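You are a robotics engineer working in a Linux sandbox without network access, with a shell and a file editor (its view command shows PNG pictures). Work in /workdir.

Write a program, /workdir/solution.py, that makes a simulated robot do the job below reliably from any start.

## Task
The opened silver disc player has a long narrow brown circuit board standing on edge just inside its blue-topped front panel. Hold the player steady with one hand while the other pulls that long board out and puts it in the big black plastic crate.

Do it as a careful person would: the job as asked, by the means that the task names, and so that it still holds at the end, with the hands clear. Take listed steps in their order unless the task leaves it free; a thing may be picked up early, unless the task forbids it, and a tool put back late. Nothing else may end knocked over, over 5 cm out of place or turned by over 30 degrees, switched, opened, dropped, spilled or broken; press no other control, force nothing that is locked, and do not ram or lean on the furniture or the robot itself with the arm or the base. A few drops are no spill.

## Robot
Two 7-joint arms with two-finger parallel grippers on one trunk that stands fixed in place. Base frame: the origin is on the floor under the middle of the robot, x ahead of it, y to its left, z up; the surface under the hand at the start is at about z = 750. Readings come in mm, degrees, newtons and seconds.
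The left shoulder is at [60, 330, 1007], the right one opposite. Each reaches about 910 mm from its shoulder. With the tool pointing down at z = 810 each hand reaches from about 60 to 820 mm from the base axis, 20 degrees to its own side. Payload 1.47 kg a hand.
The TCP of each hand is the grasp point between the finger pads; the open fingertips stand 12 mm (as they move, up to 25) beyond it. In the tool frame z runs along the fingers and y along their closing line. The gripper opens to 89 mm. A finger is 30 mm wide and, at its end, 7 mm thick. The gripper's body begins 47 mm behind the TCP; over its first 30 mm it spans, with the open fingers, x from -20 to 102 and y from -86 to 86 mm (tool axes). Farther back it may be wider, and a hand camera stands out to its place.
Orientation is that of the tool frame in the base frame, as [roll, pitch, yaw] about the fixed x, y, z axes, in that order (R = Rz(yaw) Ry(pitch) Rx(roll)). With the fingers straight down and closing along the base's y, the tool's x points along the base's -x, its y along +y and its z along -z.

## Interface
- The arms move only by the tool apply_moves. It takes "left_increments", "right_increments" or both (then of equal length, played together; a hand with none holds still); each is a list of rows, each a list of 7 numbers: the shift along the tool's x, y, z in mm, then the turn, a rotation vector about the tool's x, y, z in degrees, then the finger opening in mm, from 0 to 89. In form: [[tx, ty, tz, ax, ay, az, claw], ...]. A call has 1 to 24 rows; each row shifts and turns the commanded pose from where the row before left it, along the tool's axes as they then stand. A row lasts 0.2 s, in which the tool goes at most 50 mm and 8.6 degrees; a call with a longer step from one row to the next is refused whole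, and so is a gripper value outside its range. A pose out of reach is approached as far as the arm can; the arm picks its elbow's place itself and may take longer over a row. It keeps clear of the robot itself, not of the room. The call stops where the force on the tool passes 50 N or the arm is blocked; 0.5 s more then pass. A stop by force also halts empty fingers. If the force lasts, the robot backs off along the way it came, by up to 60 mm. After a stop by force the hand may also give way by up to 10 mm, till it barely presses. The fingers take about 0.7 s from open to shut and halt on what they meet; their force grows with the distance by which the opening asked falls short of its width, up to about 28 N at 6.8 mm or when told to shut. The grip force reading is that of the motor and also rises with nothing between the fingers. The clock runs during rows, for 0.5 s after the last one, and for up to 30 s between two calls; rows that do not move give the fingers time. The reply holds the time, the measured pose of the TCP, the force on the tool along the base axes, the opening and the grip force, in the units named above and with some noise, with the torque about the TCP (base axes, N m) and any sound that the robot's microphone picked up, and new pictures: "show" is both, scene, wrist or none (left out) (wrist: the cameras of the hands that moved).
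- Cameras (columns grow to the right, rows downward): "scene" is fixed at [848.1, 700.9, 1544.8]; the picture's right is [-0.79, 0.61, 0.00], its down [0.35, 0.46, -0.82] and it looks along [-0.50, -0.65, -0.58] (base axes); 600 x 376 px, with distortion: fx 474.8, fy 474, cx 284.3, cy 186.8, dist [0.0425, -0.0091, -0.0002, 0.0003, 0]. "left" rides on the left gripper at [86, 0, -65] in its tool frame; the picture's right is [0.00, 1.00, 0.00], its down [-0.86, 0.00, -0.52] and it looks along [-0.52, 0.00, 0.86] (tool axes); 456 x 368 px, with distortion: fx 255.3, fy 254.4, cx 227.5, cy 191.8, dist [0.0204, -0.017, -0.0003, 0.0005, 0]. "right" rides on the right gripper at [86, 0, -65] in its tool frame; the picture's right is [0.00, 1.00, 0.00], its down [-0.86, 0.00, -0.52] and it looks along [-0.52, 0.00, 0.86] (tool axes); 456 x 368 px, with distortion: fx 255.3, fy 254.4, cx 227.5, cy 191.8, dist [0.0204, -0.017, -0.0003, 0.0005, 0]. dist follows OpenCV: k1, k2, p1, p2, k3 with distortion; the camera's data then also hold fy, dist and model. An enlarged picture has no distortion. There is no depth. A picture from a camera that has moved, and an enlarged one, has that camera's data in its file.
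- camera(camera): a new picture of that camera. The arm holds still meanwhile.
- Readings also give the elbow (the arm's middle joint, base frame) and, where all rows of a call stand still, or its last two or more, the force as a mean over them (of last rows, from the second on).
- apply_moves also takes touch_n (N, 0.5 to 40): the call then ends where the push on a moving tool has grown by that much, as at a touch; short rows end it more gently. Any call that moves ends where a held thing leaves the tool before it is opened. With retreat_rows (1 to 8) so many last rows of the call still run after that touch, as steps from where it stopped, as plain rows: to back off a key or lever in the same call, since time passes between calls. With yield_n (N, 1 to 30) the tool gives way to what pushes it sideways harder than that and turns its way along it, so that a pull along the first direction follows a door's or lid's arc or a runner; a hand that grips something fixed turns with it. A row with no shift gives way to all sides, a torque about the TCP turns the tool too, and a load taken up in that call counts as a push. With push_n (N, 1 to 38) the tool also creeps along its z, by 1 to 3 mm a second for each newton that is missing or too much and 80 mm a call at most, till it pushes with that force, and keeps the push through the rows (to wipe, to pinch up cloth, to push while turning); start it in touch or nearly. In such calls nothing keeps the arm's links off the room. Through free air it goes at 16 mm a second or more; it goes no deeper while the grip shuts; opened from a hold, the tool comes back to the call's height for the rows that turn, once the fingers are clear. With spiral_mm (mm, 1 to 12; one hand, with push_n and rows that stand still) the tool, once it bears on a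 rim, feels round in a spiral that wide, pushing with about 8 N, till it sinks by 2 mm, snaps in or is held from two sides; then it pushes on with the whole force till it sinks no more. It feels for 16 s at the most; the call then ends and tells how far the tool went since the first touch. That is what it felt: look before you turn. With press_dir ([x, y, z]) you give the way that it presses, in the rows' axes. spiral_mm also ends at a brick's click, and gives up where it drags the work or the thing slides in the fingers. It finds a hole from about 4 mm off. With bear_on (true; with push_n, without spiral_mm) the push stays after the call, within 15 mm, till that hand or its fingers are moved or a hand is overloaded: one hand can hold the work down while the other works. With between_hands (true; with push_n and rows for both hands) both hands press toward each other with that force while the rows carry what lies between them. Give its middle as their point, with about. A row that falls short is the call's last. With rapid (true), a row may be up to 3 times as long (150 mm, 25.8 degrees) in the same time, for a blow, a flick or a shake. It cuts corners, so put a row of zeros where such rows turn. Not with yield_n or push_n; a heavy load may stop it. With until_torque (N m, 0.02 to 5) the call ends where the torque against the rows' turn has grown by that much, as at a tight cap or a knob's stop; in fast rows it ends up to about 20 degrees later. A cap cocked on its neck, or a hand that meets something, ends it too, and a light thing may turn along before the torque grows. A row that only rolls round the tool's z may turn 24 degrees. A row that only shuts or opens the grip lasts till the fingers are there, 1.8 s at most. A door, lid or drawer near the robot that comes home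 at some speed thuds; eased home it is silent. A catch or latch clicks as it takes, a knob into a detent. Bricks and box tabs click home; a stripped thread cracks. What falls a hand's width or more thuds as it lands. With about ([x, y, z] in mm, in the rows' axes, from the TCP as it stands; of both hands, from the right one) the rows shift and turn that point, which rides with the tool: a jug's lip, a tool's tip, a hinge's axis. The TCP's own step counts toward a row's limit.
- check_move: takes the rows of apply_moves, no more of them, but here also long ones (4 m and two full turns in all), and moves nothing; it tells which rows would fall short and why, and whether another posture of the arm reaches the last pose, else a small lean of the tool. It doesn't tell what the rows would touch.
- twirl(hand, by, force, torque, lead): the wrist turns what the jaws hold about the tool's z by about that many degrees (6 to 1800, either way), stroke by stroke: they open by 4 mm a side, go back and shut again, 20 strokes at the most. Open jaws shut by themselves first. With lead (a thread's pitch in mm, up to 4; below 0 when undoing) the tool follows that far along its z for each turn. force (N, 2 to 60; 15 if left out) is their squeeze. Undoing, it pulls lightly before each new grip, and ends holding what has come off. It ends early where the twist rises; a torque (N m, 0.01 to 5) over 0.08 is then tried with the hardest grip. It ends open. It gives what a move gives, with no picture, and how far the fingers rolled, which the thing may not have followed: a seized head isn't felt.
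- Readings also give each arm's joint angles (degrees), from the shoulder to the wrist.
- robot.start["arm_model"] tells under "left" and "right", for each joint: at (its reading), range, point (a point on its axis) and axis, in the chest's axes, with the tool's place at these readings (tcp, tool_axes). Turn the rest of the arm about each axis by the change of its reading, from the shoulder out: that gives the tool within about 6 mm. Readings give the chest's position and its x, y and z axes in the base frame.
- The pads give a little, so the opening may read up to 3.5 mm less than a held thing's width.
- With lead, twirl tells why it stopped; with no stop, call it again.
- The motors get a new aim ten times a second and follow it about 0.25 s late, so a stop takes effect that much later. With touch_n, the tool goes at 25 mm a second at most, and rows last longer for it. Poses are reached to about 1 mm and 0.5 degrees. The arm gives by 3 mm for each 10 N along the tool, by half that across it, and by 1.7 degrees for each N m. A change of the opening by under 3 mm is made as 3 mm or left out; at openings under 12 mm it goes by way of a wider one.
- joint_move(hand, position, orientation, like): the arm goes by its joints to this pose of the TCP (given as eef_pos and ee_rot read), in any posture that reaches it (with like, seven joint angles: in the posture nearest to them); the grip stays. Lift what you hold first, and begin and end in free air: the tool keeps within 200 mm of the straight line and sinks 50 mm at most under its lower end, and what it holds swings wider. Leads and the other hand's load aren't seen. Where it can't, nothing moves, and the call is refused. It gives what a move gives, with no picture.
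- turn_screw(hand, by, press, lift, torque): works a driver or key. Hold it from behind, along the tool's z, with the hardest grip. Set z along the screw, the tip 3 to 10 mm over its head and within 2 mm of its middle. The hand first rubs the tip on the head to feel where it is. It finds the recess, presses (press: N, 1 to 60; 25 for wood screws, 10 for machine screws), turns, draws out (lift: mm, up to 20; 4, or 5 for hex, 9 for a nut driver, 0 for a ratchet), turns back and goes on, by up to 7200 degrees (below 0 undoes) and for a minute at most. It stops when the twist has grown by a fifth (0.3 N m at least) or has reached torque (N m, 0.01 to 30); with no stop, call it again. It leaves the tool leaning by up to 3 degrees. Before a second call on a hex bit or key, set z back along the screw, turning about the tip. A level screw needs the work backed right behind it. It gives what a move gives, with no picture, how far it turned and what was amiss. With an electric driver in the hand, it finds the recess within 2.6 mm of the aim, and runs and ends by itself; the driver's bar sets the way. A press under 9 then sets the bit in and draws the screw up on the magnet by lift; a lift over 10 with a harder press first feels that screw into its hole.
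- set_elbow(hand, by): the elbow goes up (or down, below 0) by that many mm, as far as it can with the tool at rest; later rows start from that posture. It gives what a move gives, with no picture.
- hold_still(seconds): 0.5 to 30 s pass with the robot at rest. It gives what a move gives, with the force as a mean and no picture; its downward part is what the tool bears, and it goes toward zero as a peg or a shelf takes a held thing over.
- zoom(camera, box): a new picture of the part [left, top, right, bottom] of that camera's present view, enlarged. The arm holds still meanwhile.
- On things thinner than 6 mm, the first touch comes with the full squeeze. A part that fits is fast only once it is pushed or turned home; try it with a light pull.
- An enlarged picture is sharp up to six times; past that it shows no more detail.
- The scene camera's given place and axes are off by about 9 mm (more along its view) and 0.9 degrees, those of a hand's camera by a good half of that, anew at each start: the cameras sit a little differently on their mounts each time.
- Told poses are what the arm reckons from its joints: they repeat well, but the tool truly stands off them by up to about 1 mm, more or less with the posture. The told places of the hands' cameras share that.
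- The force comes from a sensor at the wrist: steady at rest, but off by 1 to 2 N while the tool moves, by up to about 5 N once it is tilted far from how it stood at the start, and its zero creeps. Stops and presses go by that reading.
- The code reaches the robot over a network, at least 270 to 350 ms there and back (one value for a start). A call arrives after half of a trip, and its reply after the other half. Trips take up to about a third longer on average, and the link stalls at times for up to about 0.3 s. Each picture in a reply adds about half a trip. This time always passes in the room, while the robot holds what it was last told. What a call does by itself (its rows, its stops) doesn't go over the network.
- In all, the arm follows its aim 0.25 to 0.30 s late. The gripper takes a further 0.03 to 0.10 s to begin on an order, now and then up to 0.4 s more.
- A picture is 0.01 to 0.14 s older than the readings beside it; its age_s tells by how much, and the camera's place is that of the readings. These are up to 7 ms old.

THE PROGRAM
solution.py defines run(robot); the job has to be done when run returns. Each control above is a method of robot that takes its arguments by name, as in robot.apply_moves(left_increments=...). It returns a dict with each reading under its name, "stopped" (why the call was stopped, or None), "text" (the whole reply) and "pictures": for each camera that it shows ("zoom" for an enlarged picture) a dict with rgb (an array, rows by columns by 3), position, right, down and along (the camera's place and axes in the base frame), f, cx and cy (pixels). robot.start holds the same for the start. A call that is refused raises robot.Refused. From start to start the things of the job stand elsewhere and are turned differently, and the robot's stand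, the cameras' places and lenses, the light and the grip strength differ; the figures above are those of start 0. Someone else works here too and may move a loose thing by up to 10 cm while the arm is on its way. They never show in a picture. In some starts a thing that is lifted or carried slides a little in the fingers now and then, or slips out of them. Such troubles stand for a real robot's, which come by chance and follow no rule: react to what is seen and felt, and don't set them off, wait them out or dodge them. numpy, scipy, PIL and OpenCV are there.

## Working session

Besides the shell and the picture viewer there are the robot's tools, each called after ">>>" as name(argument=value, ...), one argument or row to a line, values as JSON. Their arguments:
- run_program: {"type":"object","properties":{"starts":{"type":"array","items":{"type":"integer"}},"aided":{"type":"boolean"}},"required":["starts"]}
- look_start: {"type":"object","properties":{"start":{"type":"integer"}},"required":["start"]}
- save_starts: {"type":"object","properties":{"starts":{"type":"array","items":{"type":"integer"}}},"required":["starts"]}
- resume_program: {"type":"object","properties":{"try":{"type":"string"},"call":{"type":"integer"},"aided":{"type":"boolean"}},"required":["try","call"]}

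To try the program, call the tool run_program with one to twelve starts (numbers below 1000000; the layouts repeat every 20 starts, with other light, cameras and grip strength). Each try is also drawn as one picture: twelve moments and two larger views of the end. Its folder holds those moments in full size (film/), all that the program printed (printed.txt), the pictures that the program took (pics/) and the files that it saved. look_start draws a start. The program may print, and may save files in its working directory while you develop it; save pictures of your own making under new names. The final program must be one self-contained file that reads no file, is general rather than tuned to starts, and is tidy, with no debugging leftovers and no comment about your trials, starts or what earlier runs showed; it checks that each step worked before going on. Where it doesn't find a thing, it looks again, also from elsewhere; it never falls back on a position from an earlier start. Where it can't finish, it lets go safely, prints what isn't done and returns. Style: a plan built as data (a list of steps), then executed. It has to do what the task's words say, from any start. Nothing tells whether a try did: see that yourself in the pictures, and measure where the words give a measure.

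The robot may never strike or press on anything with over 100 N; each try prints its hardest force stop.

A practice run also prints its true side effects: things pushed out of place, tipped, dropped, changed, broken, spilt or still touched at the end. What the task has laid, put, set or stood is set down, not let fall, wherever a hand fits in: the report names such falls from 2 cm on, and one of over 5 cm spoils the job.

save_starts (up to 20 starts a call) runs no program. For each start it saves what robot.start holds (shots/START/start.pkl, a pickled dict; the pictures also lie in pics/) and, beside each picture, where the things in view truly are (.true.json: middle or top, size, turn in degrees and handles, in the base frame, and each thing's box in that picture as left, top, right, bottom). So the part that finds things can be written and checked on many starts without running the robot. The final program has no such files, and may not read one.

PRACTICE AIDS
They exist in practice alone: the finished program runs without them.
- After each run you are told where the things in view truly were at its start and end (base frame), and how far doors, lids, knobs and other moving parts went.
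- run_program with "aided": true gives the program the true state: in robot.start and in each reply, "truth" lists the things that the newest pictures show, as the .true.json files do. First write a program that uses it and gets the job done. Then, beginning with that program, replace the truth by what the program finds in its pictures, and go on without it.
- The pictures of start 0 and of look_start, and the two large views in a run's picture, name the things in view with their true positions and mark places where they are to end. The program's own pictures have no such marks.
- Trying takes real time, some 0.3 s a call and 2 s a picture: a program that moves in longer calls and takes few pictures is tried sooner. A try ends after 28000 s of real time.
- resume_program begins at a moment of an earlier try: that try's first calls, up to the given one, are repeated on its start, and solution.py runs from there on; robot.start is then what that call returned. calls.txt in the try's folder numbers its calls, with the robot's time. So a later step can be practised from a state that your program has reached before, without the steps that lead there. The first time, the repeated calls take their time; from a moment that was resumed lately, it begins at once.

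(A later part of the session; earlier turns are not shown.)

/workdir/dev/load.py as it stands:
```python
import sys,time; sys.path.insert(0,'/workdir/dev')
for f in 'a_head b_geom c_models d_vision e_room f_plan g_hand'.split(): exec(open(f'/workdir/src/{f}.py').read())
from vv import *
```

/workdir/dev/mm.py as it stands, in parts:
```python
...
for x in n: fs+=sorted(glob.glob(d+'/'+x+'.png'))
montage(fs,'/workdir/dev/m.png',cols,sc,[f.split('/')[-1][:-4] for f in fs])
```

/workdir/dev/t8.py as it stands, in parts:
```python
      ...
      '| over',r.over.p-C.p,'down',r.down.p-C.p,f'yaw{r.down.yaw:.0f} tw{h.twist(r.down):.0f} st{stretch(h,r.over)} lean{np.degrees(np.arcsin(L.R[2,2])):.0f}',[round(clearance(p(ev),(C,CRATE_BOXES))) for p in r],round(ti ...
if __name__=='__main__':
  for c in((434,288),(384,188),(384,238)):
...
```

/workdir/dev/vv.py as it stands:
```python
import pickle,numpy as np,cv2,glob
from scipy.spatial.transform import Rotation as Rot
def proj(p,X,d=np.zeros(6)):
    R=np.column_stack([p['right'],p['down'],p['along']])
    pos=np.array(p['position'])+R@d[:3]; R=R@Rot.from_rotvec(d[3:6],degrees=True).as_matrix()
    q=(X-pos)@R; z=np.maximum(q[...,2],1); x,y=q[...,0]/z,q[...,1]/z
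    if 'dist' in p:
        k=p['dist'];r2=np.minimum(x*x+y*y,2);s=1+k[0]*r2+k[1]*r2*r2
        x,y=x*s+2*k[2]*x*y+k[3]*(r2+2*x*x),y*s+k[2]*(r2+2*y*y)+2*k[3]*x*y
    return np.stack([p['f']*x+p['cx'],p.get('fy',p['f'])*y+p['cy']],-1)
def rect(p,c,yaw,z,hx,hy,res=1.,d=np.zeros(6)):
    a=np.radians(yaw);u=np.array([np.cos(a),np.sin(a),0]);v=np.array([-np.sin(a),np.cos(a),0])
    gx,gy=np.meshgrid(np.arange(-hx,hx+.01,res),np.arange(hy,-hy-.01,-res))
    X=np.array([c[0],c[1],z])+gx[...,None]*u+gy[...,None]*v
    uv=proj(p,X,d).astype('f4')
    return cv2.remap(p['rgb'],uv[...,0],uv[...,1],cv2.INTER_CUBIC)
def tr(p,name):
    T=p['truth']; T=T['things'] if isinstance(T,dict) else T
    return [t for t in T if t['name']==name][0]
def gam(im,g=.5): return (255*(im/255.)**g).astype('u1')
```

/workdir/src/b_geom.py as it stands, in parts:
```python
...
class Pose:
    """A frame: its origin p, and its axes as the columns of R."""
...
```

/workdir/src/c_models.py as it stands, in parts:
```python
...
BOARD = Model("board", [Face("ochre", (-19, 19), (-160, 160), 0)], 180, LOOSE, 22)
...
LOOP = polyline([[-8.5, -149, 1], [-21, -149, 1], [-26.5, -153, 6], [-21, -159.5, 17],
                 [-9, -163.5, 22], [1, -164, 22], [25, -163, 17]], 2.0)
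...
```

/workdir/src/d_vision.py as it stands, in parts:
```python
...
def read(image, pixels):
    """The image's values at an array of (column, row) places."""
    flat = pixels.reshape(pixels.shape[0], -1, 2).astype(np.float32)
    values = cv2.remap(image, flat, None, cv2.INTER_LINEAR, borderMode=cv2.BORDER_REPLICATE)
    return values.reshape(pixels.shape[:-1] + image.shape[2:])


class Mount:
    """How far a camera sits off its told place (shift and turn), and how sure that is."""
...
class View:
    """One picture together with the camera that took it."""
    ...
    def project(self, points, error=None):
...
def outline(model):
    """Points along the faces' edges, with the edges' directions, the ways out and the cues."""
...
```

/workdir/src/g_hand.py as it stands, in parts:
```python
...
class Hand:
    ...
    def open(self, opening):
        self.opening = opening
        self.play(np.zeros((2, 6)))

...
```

```bash
cd /workdir && cat > dev/fb.py <<'E'
exec(open('/workdir/dev/load.py').read())
np.set_printoptions(precision=1,suppress=True,linewidth=200)
def load(f):
    d=pickle.load(open(f,'rb')); m=Mount(4,.4); m.error,m.weight=d['err'],d['w']
    vs=[View(dict(rgb=r,position=p,right=R[:,0],down=R[:,1],along=R[:,2],f=fo[0],fy=fo[1],cx=c[0],cy=c[1],dist=di),m) for r,p,R,fo,c,di in d['views']]
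    return vs,Pose(*d['slot']),d['found'] and Pose(*d['found'])
def draw(v,b,tag=''):
    im=gam(v.rgb,.7)
    if b:
        for u in v.project(b(outline(BOARD)[0])): cv2.circle(im,tuple(np.int32(u+.5)),0,(255,0,0),-1)
        for u in v.project(b(LOOP[::2])): cv2.circle(im,tuple(np.int32(u+.5)),0,(0,80,255),-1)
    cv2.putText(im,tag,(3,12),0,.45,(255,255,0)); return im[30:310,30:426]
def sheet(ims,n=4):
    while len(ims)%n: ims.append(ims[0]*0)
    cv2.imwrite('/workdir/dev/m.png',np.vstack([np.hstack(ims[i:i+n]) for i in range(0,len(ims),n)])[...,::-1])
if __name__=='__main__':
    ims=[]
    for a in sys.argv[1:]:
        r,n,k=a.split(':'); vs,slot,b=load(f'/workdir/runs/{r}/fb{n}.pkl')
        ims+=[draw(vs[int(i)],b,a) for i in k]
    sheet(ims)
E
python dev/fb.py 022_start5:1:1 022_start5:2:1 022_start5:3:1 022_start5:4:1 022_start5:5:1 022_start2:1:1 022_start3:1:0 022_start3:3:0 022_start4:1:1 022_start6:1:1 022_start6:2:1 022_start7:1:1
```

```text
(no output)
```

View /workdir/dev/m.png

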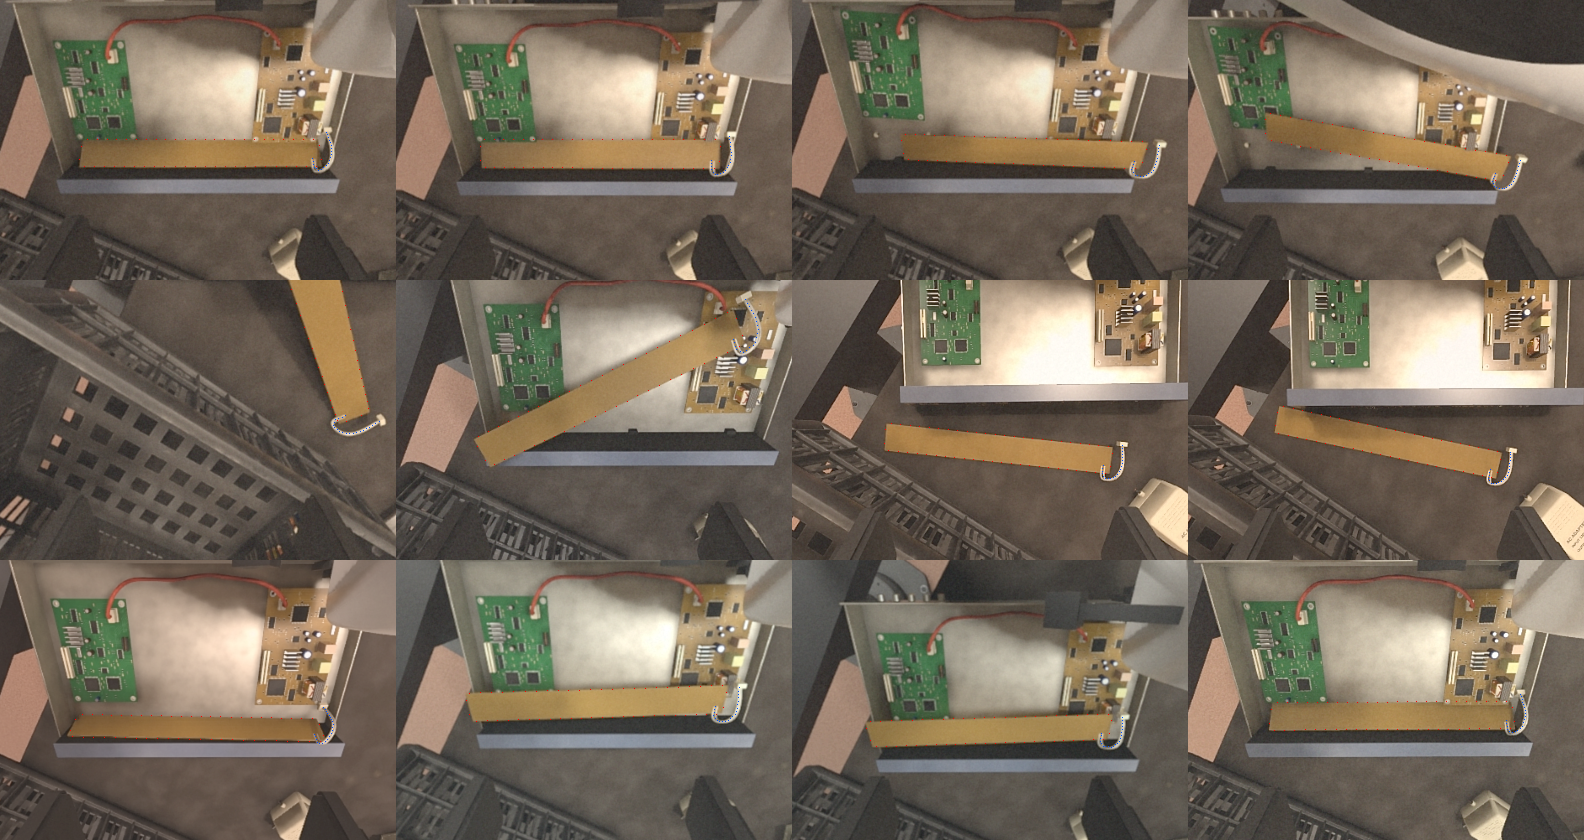

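```bash
cd /workdir && cat mk.sh && wc -l src/*.py && cat src/a_head.py src/b_geom.py src/c_models.py
```

```text
#!/bin/bash
cd /workdir; cat src/[a-h]_*.py > solution.py; for f in "$@"; do cat dev/$f.py >> solution.py; done; python -m pyflakes solution.py 2>/dev/null | head; python -c "import ast;ast.parse(open('solution.py').read())"
   16 src/a_head.py
   81 src/b_geom.py
   38 src/c_models.py
  234 src/d_vision.py
   58 src/e_room.py
  125 src/f_plan.py
  132 src/g_hand.py
  294 src/h_job.py
  978 total
"""Pull the long board out of the opened disc player and set it down in the crate.

One hand pinches a wall of the player and presses it onto the table. The board stands too
close behind the front panel for a finger, so the other hand takes it by the stiff loop of
wire at its end. Lengths are in mm, angles in degrees, poses in the base frame.
"""
import itertools
from collections import Counter, namedtuple

import cv2
import numpy as np
from scipy.spatial.transform import Rotation

X, Y, Z = np.eye(3)
TABLE = 750.0


# ---------------------------------------------------------------- geometry

def turn(axis, degrees):
    return Rotation.from_rotvec(np.asarray(axis, float) * degrees, degrees=True).as_matrix()


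def heading(vector):
    return float(np.degrees(np.arctan2(vector[1], vector[0])))


def wrap(degrees):
    return (degrees + 180.0) % 360.0 - 180.0


def unit(vector):
    return vector / np.maximum(np.linalg.norm(vector, axis=-1, keepdims=True), 1e-9)


def rotation_vector(matrix):
    return Rotation.from_matrix(matrix).as_rotvec(degrees=True)


def polyline(corners, spacing):
    """Evenly spaced points along a line through the corners."""
    corners = np.array(corners, float)
    lengths = np.r_[0, np.cumsum(np.linalg.norm(np.diff(corners, axis=0), axis=1))]
    places = np.arange(0, lengths[-1], spacing)
    return np.column_stack([np.interp(places, lengths, column) for column in corners.T])


class Pose:
    """A frame: its origin p, and its axes as the columns of R."""

    def __init__(self, p, R):
        self.p, self.R = np.array(p, float), np.array(R, float)

    def __call__(self, points):
        return np.asarray(points, float) @ self.R.T + self.p

    def __matmul__(self, other):
        return Pose(self(other.p), self.R @ other.R)

    def inverse(self):
        return Pose(-self.p @ self.R, self.R.T)

    def shifted(self, shift):
        return Pose(self.p + shift, self.R)

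    def turned(self, axis, degrees):
        """Turned about one of its own axes."""
        return Pose(self.p, self.R @ turn(axis, degrees))

    def nudged(self, step):
        """Shifted by step[:3] and turned about its origin by the rotation vector step[3:]."""
        return Pose(self.p + step[:3], turn(step[3:], 1) @ self.R)

    def backed(self, distance):
        return self.shifted(-distance * self.R[:, 2])

    def at_height(self, z):
        return self.shifted((z - self.p[2]) * Z)

    def gap(self, other):
        """The distance and the angle between two poses."""
        return (np.linalg.norm(other.p - self.p),
                np.linalg.norm(rotation_vector(self.R.T @ other.R)))

    @property
    def yaw(self):
        return heading(self.R[:, 0])


def pointing_down(point, yaw, tilt=0.0):
    """A tool pose with its x heading along yaw; a positive tilt swings the fingers that way."""
    return Pose(point, turn(Z, yaw) @ turn(X, 180) @ turn(Y, tilt))



def on_table(pose):
    return Pose([*pose.p[:2], TABLE], turn(Z, pose.yaw))


# ---------------------------------------------------------------- what the things look like

# A level rectangle in a thing's own frame, and the cue that sets it off from what is round it.
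Face = namedtuple("Face", "cue x y z")

# period: the turn after which it looks the same; freedom: how far a fit may shift and turn it;
# proof: how many edge points a picture must confirm for the thing to count as found.
Model = namedtuple("Model", "name faces period freedom proof")
STANDING = np.array([50.0, 50.0, 1.0, 0.05, 0.05, 10.0])
LOOSE = np.array([50.0, 50.0, 25.0, 30.0, 30.0, 10.0])

# The player's frame lies on the table under its middle; x runs from the front panel to the rear.
PLAYER = Model("disc player", [
    Face("blue", (-108, -88), (-175, 175), 56),
    Face("ochre", (-58, 77), (-157.5, -72.5), 11),
    Face("green", (-54, 66), (80, 160), 11),
], 360, STANDING, 40)

# The crate's frame lies on the table under its middle; x runs along its length.
CRATE = Model("crate", [
    Face("light", (-185, 185), (-148, -139), 172),
    Face("light", (-185, 185), (139, 148), 172),
    Face("light", (-198.5, -189), (-135, 135), 172),
    Face("light", (189, 198.5), (-135, 135), 172),
    *(Face("dark", (x - 12.5, x + 12.5), (y - 12.5, y + 12.5), 13)
      for x in 42.6 * np.arange(-3.5, 4) for y in 48.4 * np.arange(-2, 3)),
], 180, STANDING, 120)

# The board's frame lies in its middle; z stands out of the face that carries the wire loop,
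# y runs away from the loop's end, and x points to the edge that is lowest in the player.
BOARD = Model("board", [Face("ochre", (-19, 19), (-160, 160), 0)], 180, LOOSE, 22)
SLOT = Pose([-87, -4, 31], turn(Y, 90))
LOOP = polyline([[-8.5, -149, 1], [-21, -149, 1], [-26.5, -153, 6], [-21, -159.5, 17],
                 [-9, -163.5, 22], [1, -164, 22], [25, -163, 17]], 2.0)
LOOP_WAY = turn(X, 36) @ Z
LOOP_THICKNESS = 5.0
```

```bash
cd /workdir && cat src/e_room.py src/f_plan.py src/g_hand.py
```

```text
# ---------------------------------------------------------------- what is in the way

RIM, CRATE_FLOOR, CRATE_INSIDE = TABLE + 170, TABLE + 12, np.array([189.0, 139.0])
ABOVE_PLAYER, ABOVE_CRATE = TABLE + 130, RIM + 70

# Boxes as ranges of x, y and z in each thing's own frame.
PLAYER_BOXES = np.array([
    [(-108, -88), (-175, 175), (0, 56)], [(100, 102), (-175, 175), (0, 52)],
    [(-88, 102), (-175, -173), (0, 25)], [(-88, 102), (173, 175), (0, 40)],
    [(-88, 102), (-175, 175), (0, 2)],
    [(-58, 77), (-158, -72), (0, 11)], [(-42, 72), (-157, -85), (0, 34)],
    [(-54, 66), (80, 160), (0, 11)], [(-42, 62), (85, 158), (0, 24)],
], float)
CRATE_BOXES = np.array([
    [(-200, -189), (-150, 150), (0, 170)], [(189, 200), (-150, 150), (0, 170)],
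    [(-200, 200), (-150, -139), (0, 170)], [(-200, 200), (139, 150), (0, 170)],
    *([x, y, (0, 170)] for x in ((-200, -175), (175, 200)) for y in ((-150, -125), (125, 150))),
], float)
SLAB_BOXES = np.array([[(-19, 19), (-160, 160), (-1, 1)]], float)


def skin(box, spacing):
    """Points all over a box's surface."""
    axes = [np.linspace(a, b, int(np.ceil((b - a) / spacing)) + 1) for a, b in box]
    points = np.array(list(itertools.product(*axes)))
    return points[np.any((points == points.min(axis=0)) | (points == points.max(axis=0)), axis=1)]


BOARD_SHAPE = np.vstack([skin(SLAB_BOXES[0], 19), LOOP, skin([(22, 28), (-167, -158), (12, 22)], 10)])
FINGER = np.vstack([skin([(-15, 15), (0, 7), (-30, 0)], 3.75),
                    skin([(-15, 15), (0, 14), (-50, -30)], 7.5)])
HAND_BODY = np.vstack([skin(box, 19) for box in (
    [(-20, 20), (-65, 65), (-75, -25)], [(-38, 38), (-55, 55), (-150, -60)],
    [(-70, -38), (-22, 22), (-125, -75)], [(70, 104), (-16, 16), (-82, -48)],
    [(-38, 38), (-38, 38), (-250, -150)])])


def tip_length(opening):
    """How far the fingertips stand beyond the TCP."""
    return 25.0 - 13.0 * (opening / 89.0) ** 2


def fingers(opening):
    finger = FINGER + [0, opening / 2, tip_length(opening)]
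    return np.vstack([finger, finger * [1, -1, 1]])


def clearance(points, *solids):
    """The least distance from the points to the solids, each a pose with its boxes."""
    least = np.inf
    for pose, boxes in solids:
        local = pose.inverse()(points)[:, None]
        beyond = np.maximum(boxes[..., 0] - local, local - boxes[..., 1])
        distance = np.linalg.norm(np.maximum(beyond, 0), axis=2) + np.minimum(beyond.max(axis=2), 0)
        least = min(least, distance.min())
    return least


# ---------------------------------------------------------------- choosing a grip and a route

# widths: what the gripper may read when it holds; slack: how far short a touch may stop it.
Grip = namedtuple("Grip", "merit pose opening widths slack in_hand")
Route = namedtuple("Route", "over entered inside down")
HEADROOM = 55.0


def loop_grips(board, solids):
    """Pinches of the wire loop from above. Their level closing line rolls the board upright."""
    lean = np.degrees(np.arctan2(board.R[2, 2], -board.R[2, 0]))
    upright = board.turned(Y, lean if abs(lean) < 110 else lean + 180)
    wire, yaw = board(LOOP), heading(upright.R @ LOOP_WAY)
    for tilt in (30, 25, 15, 5):
        on_leg = pointing_down(board([-13, -162, 20]), yaw, tilt)
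        choices = []
        for aside, depth in itertools.product(np.arange(-9, 12.1, 1.5), np.arange(5, 20, 2)):
            pose = on_leg.shifted(on_leg.R @ [aside, 0, depth - 25])
            x, y, z = pose.inverse()(wire).T
            cover = np.minimum(15 - np.abs(x), 25 - z)
            between = y[cover > -LOOP_THICKNESS / 2]
            opening = max(14.0, np.ptp(between) + LOOP_THICKNESS + 7)
            pose = pose.shifted(pose.R[:, 1] * (between.min() + between.max()) / 2)
            room = min(clearance(pose(fingers(opening)), *solids, (board, SLAB_BOXES)),
                       clearance(pose(fingers(LOOP_THICKNESS)), (board, SLAB_BOXES)))
            bite = np.clip(cover, 0, 8).sum()
            if room > 1 and bite > 30:
                merit = min(bite, 110) + 15 * min(room, 3) - 2 * abs(tilt - 25) - opening
                choices.append((merit, pose, opening, wire[cover > 0].mean(axis=0)))
        if choices:
            merit, pose, opening, pivot = max(choices, key=lambda choice: choice[0])
            held = upright.shifted(pivot - upright(board.inverse()(pivot)))
            for half_turn in (0, 180):
                tool = pose.turned(Z, half_turn)
                yield Grip(merit - half_turn / 10, tool, opening, (2, 10), 4, tool.inverse() @ held)


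def edge_grips(board, solids):
    """Pinches across the width of a board that lies about flat."""
    face_up = board if board.R[2, 2] > 0 else board.turned(Y, 180)
    if face_up.R[2, 2] < np.cos(np.radians(40)):
        return
    opening, depth = 52.0, 6.0
    for along, quarter_turn in itertools.product(range(-90, 91, 30), (-90, 90)):
        on_face = Pose(face_up([0, along, 0]), face_up.R).turned(X, 180).turned(Z, quarter_turn)
        pose = on_face.backed(tip_length(opening) - depth)
        above, below = (clearance(pose.backed(back)(fingers(opening)), *solids)
                        for back in (depth + 2, 0))
        if above > 1:
            merit = 300 + 8 * np.clip(below, -2, 3) - abs(along) / 3
            yield Grip(merit, pose, opening, (31, 42), depth + 5, pose.inverse() @ board)


def way_up(hand, tool, in_hand):
    """Poses that lift the held board well above the crate's rim."""
    return hand.rising(tool, RIM + HEADROOM - (tool @ in_hand)(BOARD_SHAPE)[:, 2].min())


def route_to(hand, tool, grip, crate):
    """The roomiest way to lay the held board level in the crate, in the crate's frame, or None."""
    board = tool @ grip.in_hand
    along = board.R[:, 1]
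    level = turn(unit(np.cross(Z, along)), np.degrees(np.arcsin(along[2]))) @ board.R
    load = grip.in_hand(BOARD_SHAPE)
    everything = np.vstack([load, fingers(grip.opening)[::3], HAND_BODY])

    def centred(pose, points):
        local = crate.inverse()(pose(points))
        return pose.shifted(crate.R @ ((local.min(axis=0) + local.max(axis=0)) * [-0.5, -0.5, 0]))

    def room(points):
        return clearance(points, (crate, CRATE_BOXES))

    routes = []
    for spin, roll in itertools.product(range(-180, 180, 3), (-24, -12, 0, 12, 24)):
        laid = Pose(crate.p, turn(Z, spin) @ level).turned(Y, roll)
        down = laid @ grip.in_hand.inverse()
        down = down.shifted((CRATE_FLOOR - down(everything)[:, 2].min()) * Z)
        sunk = everything[down(everything)[:, 2] < RIM + 15]
        down = centred(down, sunk)
        if not hand.reaches(down) or room(down(sunk)) < 0:
            continue
        shifts = [[0, 0, 0]] + [7 * turn(Z, way) @ X for way in range(0, 360, 45)]
        down = max((down.shifted(shift) for shift in shifts), key=lambda pose: room(pose(sunk)))
        entry = centred(down, load)
        entered = entry.shifted((RIM - entry(load)[:, 2].max()) * Z)
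        over = entry.shifted((RIM + HEADROOM - entry(load)[:, 2].min()) * Z)
        route = Route(over, entered, down.at_height(entered.p[2] - 25), down)
        least = min(room(pose(everything)) for pose in route[1:])
        if least > 6 and all(map(hand.reaches, route)):
            twist = abs(hand.twist(down) - hand.twist(tool))
            routes.append((min(least, 60) - 0.04 * twist + 10 * laid.R[2, 2], route))
    for _, route in sorted(routes, key=lambda scored: -scored[0]):
        swept = np.vstack([pose(load) for pose in hand.way(tool, route.over, 40)])
        if swept[:, 0].min() > hand.shoulder[0] + 110:
            return Route(*(crate.inverse() @ pose for pose in route))
    return None


def choose_grip(hand, board, player, crate, missed=()):
    """The best grip by which this hand can bring the board to the crate, and its route there."""
    solids = (player, PLAYER_BOXES), (crate, CRATE_BOXES)

    def worth(grip):
        return grip.merit - 60 * sum(max(grip.pose.gap(pose)) < 8 for pose in missed)

    for grip in sorted([*edge_grips(board, solids), *loop_grips(board, solids)], key=worth)[::-1]:
        lift = way_up(hand, grip.pose, grip.in_hand)
        if (all(map(hand.reaches, [grip.pose, grip.pose.backed(120), *lift]))
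                and clearance(grip.pose(HAND_BODY), *solids) > 4):
            route = route_to(hand, lift[-1], grip, crate)
            if route:
                return grip, route
    return None


def choose_hold(hand, player):
    """Where this hand pinches the player's rear wall, with its camera toward the wall's middle.
    At one end the pinch is shallow, to stay above the sockets."""
    spots = [pointing_down(player([101, y, z]), player.yaw - 90 * np.sign(y))
             for y, z in ((-125, 43), (125, 62))]
    spots = [spot for spot in spots if hand.reaches(spot) and hand.reaches(spot.backed(100))]
    return max(spots, key=lambda spot: hand.side * spot.p[1], default=None)


# ---------------------------------------------------------------- the hands

class Setback(Exception):
    """A step did not work out."""


class Slipped(Setback):
    """The board is no longer in the fingers."""


class Hand:
    """One arm with its gripper and its camera."""

    CAMERA, CAMERA_TILT = np.array([86.0, 0.0, -65.0]), 31.0
    WRIST_BACK, WRIST_ASIDE, LONGEST_STRETCH = 247.0, 76.0, 642.0

    def __init__(self, robot, name, readings):
        self.robot, self.name, self.readings = robot, name, readings
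        self.side = 1 if name == "left" else -1
        chest = Pose(readings["chest position"], np.transpose(readings["chest axes"]))
        self.shoulder = chest(readings["arm_model"][name]["point"][0])
        self.standby = pointing_down([350, 520 * self.side, 1120], -45 * self.side)
        self.mount = Mount(4.0, 0.4)
        self.opening = 89.0

    @property
    def pose(self):
        turned = Rotation.from_euler("xyz", self.readings[f"{self.name}_ee_rot"], degrees=True)
        return Pose(self.readings[f"{self.name}_eef_pos"], turned.as_matrix())

    @property
    def width(self):
        return self.readings[f"{self.name}_gripper_width"]

    @property
    def force(self):
        return np.array(self.readings[f"{self.name}_force"], float)

    def twist(self, pose):
        """The tool's heading against the arm's, counted within the wrist's one turn."""
        bearing = heading(pose.backed(self.WRIST_BACK).p - self.shoulder)
        return wrap(pose.yaw - bearing + 20 * self.side) - 20 * self.side

    def reaches(self, pose, spare=0.0):
        x, y, z = pose.backed(self.WRIST_BACK).inverse()(self.shoulder)
        stretch = np.hypot(np.hypot(x, y) - self.WRIST_ASIDE, z)
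        return (200 < stretch < self.LONGEST_STRETCH - spare
                and abs(self.twist(pose) + 15 * self.side) < 155)

    def inward(self, pose):
        """The level direction from the pose toward the shoulder."""
        return unit((self.shoulder - pose.p) * [1, 1, 0])

    def within_reach(self, pose):
        """The pose, drawn toward the shoulder until the arm reaches it with ease."""
        drawn = (pose.shifted(distance * self.inward(pose)) for distance in range(0, 200, 3))
        return next((nearer for nearer in drawn if self.reaches(nearer, spare=12)), pose)

    def rising(self, pose, rise):
        """Poses that go up as straight as the reach allows."""
        return [self.within_reach(pose.shifted(up * Z)) for up in np.linspace(0, max(rise, 0), 4)[1:]]

    def way(self, a, b, pace):
        """Poses along the straight line from a to b that never turn the wrist past its stop."""
        spin = self.twist(b) - self.twist(a)
        spin += wrap(b.yaw - a.yaw - spin)
        rest = rotation_vector(a.R.T @ turn(Z, -spin) @ b.R)
        count = int(max(a.gap(b)[0] / pace, (abs(spin) + np.linalg.norm(rest)) / 7.5)) + 1
        return [Pose(a.p + (b.p - a.p) * share, turn(Z, spin * share) @ a.R @ turn(rest, share))
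                for share in np.arange(1, count + 1) / count]

    def play(self, steps, **options):
        """Plays shifts and turns in the tool's axes; tells whether a touch ended them."""
        rows = [[*map(float, step), float(self.opening)] for step in steps]
        for first in range(0, len(rows), 24):
            increments = {f"{self.name}_increments": rows[first:first + 24]}
            self.readings.update(self.robot.apply_moves(**increments, **options))
            stop = self.readings["stopped"]
            if stop and "left the tool" in stop:
                raise Slipped("the board has slipped out of the fingers")
            if stop and "as much as was asked" not in stop:
                raise Setback(stop)
            if stop:
                return True
        return False

    def move(self, *goals, pace=40.0, **options):
        """Goes through the goals; tells whether a touch stopped it on the way."""
        poses = [self.pose]
        for goal in goals:
            poses += self.way(poses[-1], goal, pace)
        steps = [np.r_[a.inverse()(b.p), rotation_vector(a.R.T @ b.R)]
                 for a, b in zip(poses, poses[1:])]
        touched = self.play(steps, **options)
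        if not touched and np.any(np.greater(self.pose.gap(goals[-1]), (10, 5))):
            raise Setback(f"the {self.name} hand did not get where it was sent")
        return touched

    def push(self, shift, rows):
        """Shifts the aim, whether or not the hand can follow."""
        self.play([np.r_[shift @ self.pose.R / rows, 0, 0, 0]] * rows)

    def open(self, opening):
        self.opening = opening
        self.play(np.zeros((2, 6)))

    def shut(self):
        """Shuts the fingers and lets the hand centre itself on what they meet."""
        self.opening = 0.0
        self.play(np.zeros((12, 6)), yield_n=1)

    def withdraw(self, height):
        """Backs out along the fingers, then rises to that height."""
        if self.pose.p[2] < height - 25:
            self.move(self.pose.backed(25), pace=8)
            self.move(*self.rising(self.pose, height - self.pose.p[2]), pace=25)

    def look(self):
        return View(self.robot.camera(camera=self.name)["pictures"][self.name], self.mount)

    def look_at(self, target, yaw, lean, distance=350.0):
        """Takes a picture of the target from about the side of that yaw, leaning by so much."""
        bearing = heading(target - self.shoulder)
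        pose = pointing_down(target, bearing + np.clip(wrap(yaw - bearing), -120, 120),
                             self.CAMERA_TILT - lean)
        sight = pose.turned(Y, -self.CAMERA_TILT).R[:, 2]
        pose = pose.shifted(-distance * sight - pose.R @ self.CAMERA)
        self.opening = 89.0
        self.move(self.within_reach(pose.at_height(max(pose.p[2], ABOVE_CRATE))))
        return self.look()
```

```bash
cd /workdir && cat src/h_job.py; cat dev/seed.py dev/drop.py dev/trace.py dev/lg.sh; ls dev
```

```text
# ---------------------------------------------------------------- the steps

class Job:
    """What is known and decided so far."""

    def __init__(self, robot):
        self.robot = robot
        readings = dict(robot.start)
        self.hands = [Hand(robot, name, readings) for name in ("left", "right")]
        self.player, self.crate = Standing(PLAYER), Standing(CRATE)
        self.worker = self.holder = None
        self.hold, self.holding = None, False
        self.board_views = []      # of the loose board; none while it stands in its slot
        self.board = None
        self.grip = self.route = self.unloaded = None
        self.carrying = False
        self.missed = []

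    @property
    def slot(self):
        return self.player.pose @ SLOT


def scene_view(robot):
    return View(robot.camera(camera="scene")["pictures"]["scene"], Mount(6.0, 0.6))


def find_things(job):
    views = [scene_view(job.robot)] + [hand.look() for hand in job.hands]
    for thing, view in itertools.product((job.player, job.crate), views):
        thing.follow(view)
    for hand in job.hands:
        hand.move(hand.standby)
    for thing in (job.crate, job.player):
        places = [np.array([x, y, TABLE]) for x in (400, 600) for y in (200, -200, 500, -500)]
        for place in places if thing.pose is None else [thing.pose.p, *places]:
            hand = job.hands[0 if place[1] > 0 else 1]
            found = thing.follow(hand.look_at(place, -60 * hand.side, 5, 450))
            hand.move(hand.standby)
            if found:
                break
        else:
            raise Setback(f"the {thing.model.name} is not to be seen")


def share_work(job):
    """The hand on the crate's side takes the board if it can reach it."""
    toward_crate = job.crate.pose.p[1] - job.player.pose.p[1]
    for worker, holder in itertools.permutations(
            sorted(job.hands, key=lambda hand: -hand.side * toward_crate)):
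        if (choose_hold(holder, job.player.pose)
                and choose_grip(worker, job.slot, job.player.pose, job.crate.pose)):
            job.worker, job.holder = worker, holder
            return
    raise Setback("the hands cannot reach both the player and its board")


def hold_player(job):
    hand, player = job.holder, job.player
    let_go_of_player(job)
    if not player.follow(hand.look_at(player.pose.p, hand.pose.yaw, 10)):
        raise Setback("the player is not where it stood")
    spot = job.hold = choose_hold(hand, player.pose)
    if spot is None:
        raise Setback("the player's rear wall is out of reach")
    hand.opening = 20.0
    hand.move(hand.within_reach(spot.backed(190)))
    before = player.pose
    if player.follow(hand.look()) and max(player.pose.gap(before)) > 6:
        raise Setback("the player has been moved")
    hand.move(spot.backed(100), spot.backed(50), pace=25)
    if hand.move(spot, touch_n=4):
        raise Setback("a finger met something beside the rear wall")
    unloaded = hand.force
    hand.shut()
    hand.push(-3 * Z, 2)
    job.holding = 0.5 < hand.width < 6 and (hand.force - unloaded)[2] > 2
    if not job.holding:
        raise Setback("the fingers have no hold on the rear wall")


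def measure_player(job):
    hand, player = job.worker, job.player
    views = [hand.look_at(job.slot.p, yaw, 15, 300)
             for yaw in (player.pose.yaw, player.pose.yaw - 110)]
    if not any([player.follow(view) for view in views]):
        raise Setback("the player is not to be seen")
    job.board = job.slot


def plan_grip(job):
    chosen = choose_grip(job.worker, job.board, job.player.pose, job.crate.pose, job.missed)
    if chosen is None:
        raise Setback("there is no way to grip the board where it lies")
    job.grip, job.route = chosen
    return job.grip


def grip_board(job):
    hand = job.worker
    ahead = plan_grip(job).pose.backed(120)
    hand.opening = 89.0
    hand.move(hand.within_reach(ahead.at_height(ABOVE_CRATE)), ahead)
    view = hand.look()
    job.player.follow(view, learn=not job.board_views)
    job.board = fit([*job.board_views, view], BOARD, job.board)[0] if job.board_views else job.slot
    grip = plan_grip(job)
    job.missed.append(grip.pose)
    hand.opening = grip.opening
    hand.move(grip.pose.backed(120), grip.pose.backed(45))
    if hand.move(grip.pose, touch_n=4):
        if hand.pose.gap(grip.pose)[0] > grip.slack:
            raise Setback("a finger met something on the way to the board")
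        hand.move(hand.pose.backed(1))
    job.unloaded = hand.force
    hand.shut()
    if not grip.widths[0] < hand.width < grip.widths[1]:
        raise Setback("the fingers did not get the board")
    job.missed.pop()
    job.carrying = True


def pull_board(job):
    """Pulls straight up until the clips let go, then lifts the board clear of the player."""
    hand = job.worker
    start = hand.pose
    for _ in range(10):
        hand.push(6 * Z, 4)
        check_grip(job)
        if job.holding and job.holder.width < 0.5:
            raise Setback("the player has slipped out of the holding hand")
        pull = (job.unloaded - hand.force)[2]
        if pull < 3 and hand.pose.p[2] > start.p[2] + 10:
            break
        if pull > 40:
            raise Setback("the board does not come out")
    else:
        raise Setback("the board does not come free")
    off_panel = start.shifted(4 * job.board.R[:, 2])
    hand.move(off_panel.shifted(35 * Z), hand.within_reach(off_panel.shifted(75 * Z)), pace=8)
    check_grip(job)


def clear_way(job):
    """Once the board is free, a holding arm that lies across the way to the crate leaves,
    keeping low until it is out from under the other arm."""
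    hand = job.holder
    across = hand.side * (job.crate.pose.p[1] - job.player.pose.p[1]) > 0
    if across and hand.pose.gap(hand.standby)[0] > 20:
        let_go_of_player(job)
        inward = hand.inward(job.hold)
        hand.move(job.hold.shifted(100 * inward).at_height(ABOVE_PLAYER),
                  job.hold.shifted(180 * inward).at_height(ABOVE_CRATE), hand.standby)


def carry_board(job):
    hand, crate = job.worker, job.crate
    hand.move(*way_up(hand, hand.pose, job.grip.in_hand), pace=20)
    if not all(hand.reaches(crate.pose @ pose) for pose in job.route):
        job.route = route_to(hand, hand.pose, job.grip, crate.pose) or job.route
    aimed_at = crate.pose
    hand.move(aimed_at @ job.route.over, pace=25)
    check_grip(job)
    if not (crate.follow(hand.look()) or crate.follow(scene_view(job.robot))):
        raise Setback("the crate is not to be seen")
    if max(crate.pose.gap(aimed_at)) > 15:
        raise Setback("the crate has been moved")


def set_board_down(job):
    hand = job.worker
    over, entered, inside, down = (job.crate.pose @ pose for pose in job.route)
    hand.move(over.shifted(-15 * Z), pace=20)
    if hand.move(entered, inside, touch_n=4):
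        raise Setback("something is in the way at the crate's rim")
    touched = hand.move(down.shifted(-40 * Z), touch_n=2.5)
    if hand.pose.p[2] > down.p[2] + 12:
        touched = hand.move(down.shifted(-40 * Z), touch_n=6)
    if not touched or hand.pose.p[2] > down.p[2] + 40:
        raise Setback("the board did not come to rest on the crate's floor")
    let_go_of_board(job, wider=10)


def check_board(job):
    """Finds the board wherever it has come to lie; it has to be wholly in the crate."""
    hand = job.worker
    put_down_here(job)
    between = (job.slot.p + job.crate.pose.p) / 2
    for place in (job.board.p, job.crate.pose.p, job.slot.p, between):
        yaw = job.player.pose.yaw
        views = [hand.look_at(place * [1, 1, 0] + (TABLE + 15) * Z, yaw + aside, lean)
                 for aside, lean in ((0, 3), (0, 28), (-80, 22))]
        found = find_board(views, job.slot)
        if found:
            break
    else:
        raise Setback("the board is not to be seen")
    job.board = found
    in_slot = np.all(np.less(found.gap(job.slot), (6, 12)))
    job.board_views = [] if in_slot else views
    job.crate.follow(views[0])
    local = job.crate.pose.inverse()(found(corners(BOARD.faces[0])))
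    if np.any(np.abs(local[:, :2]) > CRATE_INSIDE + 10) or local[:, 2].max() > RIM - TABLE:
        raise Setback("the board is not in the crate")


def move_clear(job):
    let_go_of_player(job)
    for hand in (job.holder, job.worker):
        hand.move(hand.standby)


def check_grip(job):
    if job.worker.width < job.grip.widths[0]:
        raise Slipped("the board has slipped out of the fingers")


def put_down_here(job):
    """Lowers what the fingers still hold until it touches something, and lets go."""
    hand = job.worker
    if job.carrying and hand.width > job.grip.widths[0]:
        hand.move(hand.pose.at_height(TABLE + 10), touch_n=4)
    let_go_of_board(job)


def let_go_of_board(job, wider=0):
    hand = job.worker
    if job.carrying:
        job.board, job.carrying = hand.pose @ job.grip.in_hand, False
    if hand.opening == 0:
        hand.open(job.grip.opening + wider)
    hand.withdraw(ABOVE_CRATE)


def let_go_of_player(job):
    hand = job.holder
    job.holding = False
    if hand.opening == 0:
        hand.open(20.0)
    hand.withdraw(ABOVE_PLAYER)


# ---------------------------------------------------------------- the plan

# after_setback names the step to go on with when this one does not work out.
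Step = namedtuple("Step", "name action after_setback")
FIND, HOLD, MEASURE = "find the player and the crate", "hold the player", "measure the player"
GRIP, CARRY, CHECK = "grip the board", "carry the board", "see that the board lies in the crate"
WAY, CLEAR = "clear the way to the crate", "let go and move clear"
PLAN = [
    Step(FIND, find_things, FIND),
    Step("share the work between the hands", share_work, FIND),
    Step(HOLD, hold_player, HOLD),
    Step(MEASURE, measure_player, MEASURE),
    Step(GRIP, grip_board, CHECK),
    Step("pull the board out", pull_board, CHECK),
    Step(WAY, clear_way, WAY),
    Step(CARRY, carry_board, CARRY),
    Step("set the board down in the crate", set_board_down, CARRY),
    Step(CHECK, check_board, GRIP),
    Step(CLEAR, move_clear, CLEAR),
]
MOST_SETBACKS = 5


def give_up(job):
    for let_go in (put_down_here, let_go_of_player) if job.worker else ():
        try:
            let_go(job)
        except (Setback, job.robot.Refused) as trouble:
            print(f"While letting go: {trouble}.")


def run(robot):
    job = Job(robot)
    names = [step.name for step in PLAN]
    setbacks = Counter()
    index = 0
    while index < len(PLAN):
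        step = PLAN[index]
        try:
            step.action(job)
            index += 1
        except (Setback, robot.Refused) as trouble:
            print(f"Could not {step.name}: {trouble}.")
            index = names.index(CHECK if isinstance(trouble, Slipped) else step.after_setback)
            setbacks[step.name] += 1
            if setbacks[step.name] > MOST_SETBACKS:
                give_up(job)
                print("Not done:", "; ".join(names[min(index, names.index(step.name)):]))
                return
    print("Done: the board lies in the crate.")

SEED, RANGE = 1, (30, 330)


# ---- development: forced drops (aided runs only)
import os as _os
def _truth(job, tag):
    T = job.robot.camera(camera=job.worker.name).get('truth') or []
    for t in (T['things'] if isinstance(T, dict) else T):
        if 'panel b' in t['name']:
            pts = job.board(BOARD_SHAPE); loc = job.board.inverse()(pts); c = job.board((loc.min(0) + loc.max(0)) / 2)
            _p('   TRUE', tag, t['centre'], t['yaw'], t['tilt'], 'est', c, round(np.degrees(np.arccos(-job.board.R[2, 0]))))
_state = {'n': 0}
_move = Hand.move
def _dropmove(s, *goals, **o):
    job = _state.get('job')
    if job and job.carrying and s is job.worker and _state['n'] == 0:
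        poses = [s.pose]
        for g in goals: poses += s.way(poses[-1], g, 5)
        for i, q in enumerate(poses[1:]):
            _state['d'] = _state.get('d', 12) + q.gap(poses[i])[0]
            if _state['d'] >= _state['at']:
                _state['n'] = 1; _move(s, q, **o); s.open(30); s.opening = 0; s.play(np.zeros((1, 6)))
                print('dropped at', round(_state['at']), s.pose.p)
                raise Slipped('forced')
    return _move(s, *goals, **o)
Hand.move = _dropmove
def _wrap2(st):
    def act(job):
        if 'job' not in _state:
            _state['job'] = job
            k = int(sum(job.robot.start['left_eef_pos']) * 10 + sum(job.robot.start['right_eef_pos']) * 10)
            _state['at'] = np.random.default_rng(k + SEED).uniform(*RANGE)
        try: st.action(job)
        finally:
            if st.name == CHECK: _truth(job, '')
    return Step(st.name, act, st.after_setback)
PLAN = [_wrap2(st) for st in PLAN]


# ---- development trace
import pickle as _pk, time as _tm
_log = open('log.txt', 'w'); np.set_printoptions(precision=1, suppress=True, linewidth=200)
def _p(*a): print(*a, file=_log, flush=True)
_play = Hand.play
def _tplay(s, steps, **o):
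    try: return _play(s, steps, **o)
    finally:
        r = s.readings
        _p('   %5.1f'%r['time'], s.name[0], len(steps), o or '', s.pose.p, np.array(r[s.name+'_ee_rot']), 'F', s.force, 'w', s.width, 'J47', r[s.name+'_joint angles'][3], r[s.name+'_joint angles'][6], (r['stopped'] or '')[:75], [l for l in r['text'].split('\n') if 'heard' in l] or '')
Hand.play = _tplay
_follow = Standing.follow
def _tfollow(s, v, learn=False):
    ok = _follow(s, v, learn)
    _p('   see', s.model.name, ok, None if s.pose is None else (s.pose.p, round(s.pose.yaw, 1)), len(s.views), v.mount.error if learn else '')
    return ok
Standing.follow = _tfollow
_fb = find_board; _n = [0]
def find_board(views, slot):
    b = _fb(views, slot); _n[0] += 1
    _pk.dump(dict(views=[(v.rgb.astype('u1'), v.told.p, v.told.R, v.focal, v.centre, v.dist) for v in views], err=views[0].mount.error, w=views[0].mount.weight, slot=(slot.p, slot.R), found=b and (b.p, b.R)), open(f'fb{_n[0]}.pkl', 'wb'))
    if b:
        q = SLOT @ slot.inverse() @ b
        _p('   board', b.p, 'in player', q.p, 'x', q.R[:, 0].round(2).tolist(), 'y', q.R[:, 1].round(2).tolist(), fit(views, BOARD, b if b.R[2,2]>0 else b.turned(Y,180))[1])
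    return b
def _wrap(st):
    def act(job):
        _p(st.name); t = _tm.process_time()
        try: st.action(job)
        except Exception as e: _p('  !!', repr(e)); raise
        finally:
            if st.name == GRIP and job.grip: _p('   grip', job.grip.merit, job.grip.pose.p, job.grip.opening)
    return Step(st.name, act, st.after_setback)
PLAN = [_wrap(st) for st in PLAN]
#!/bin/bash
# compact log: from the first line matching $2, $3 lines
sed -n "/$2/,\$p" /workdir/runs/$1/log.txt | grep -v -E "see (crate|disc)" | grep -v -E "w 88\.[0-9] .*[0-9]  $" | sed -E 's/J47.{8,13}//; s/stopped in row [0-9]+ \(\w+ hand\): the//; s/ +/ /g' | head -$3 | cut -c1-${4:-150}
drop.py
e1.py
e10.py
e11.py
e12.py
e13.py
e14.py
e15.py
e2.py
e3.py
e4.py
e5.py
e6.py
e7.py
e8.py
e9.py
fb.py
lg.sh
lib.py
load.py
m.png
m2.png
m_left.png
m_right.png
m_scene.png
mm.py
montage.py
place.py
seed.py
t1.py
t2.py
t3.py
t4.py
t5.py
t6.py
t7.py
t8.py
t9.py
trace.py
tri.py
vv.py
wire.py
wires.npy
```

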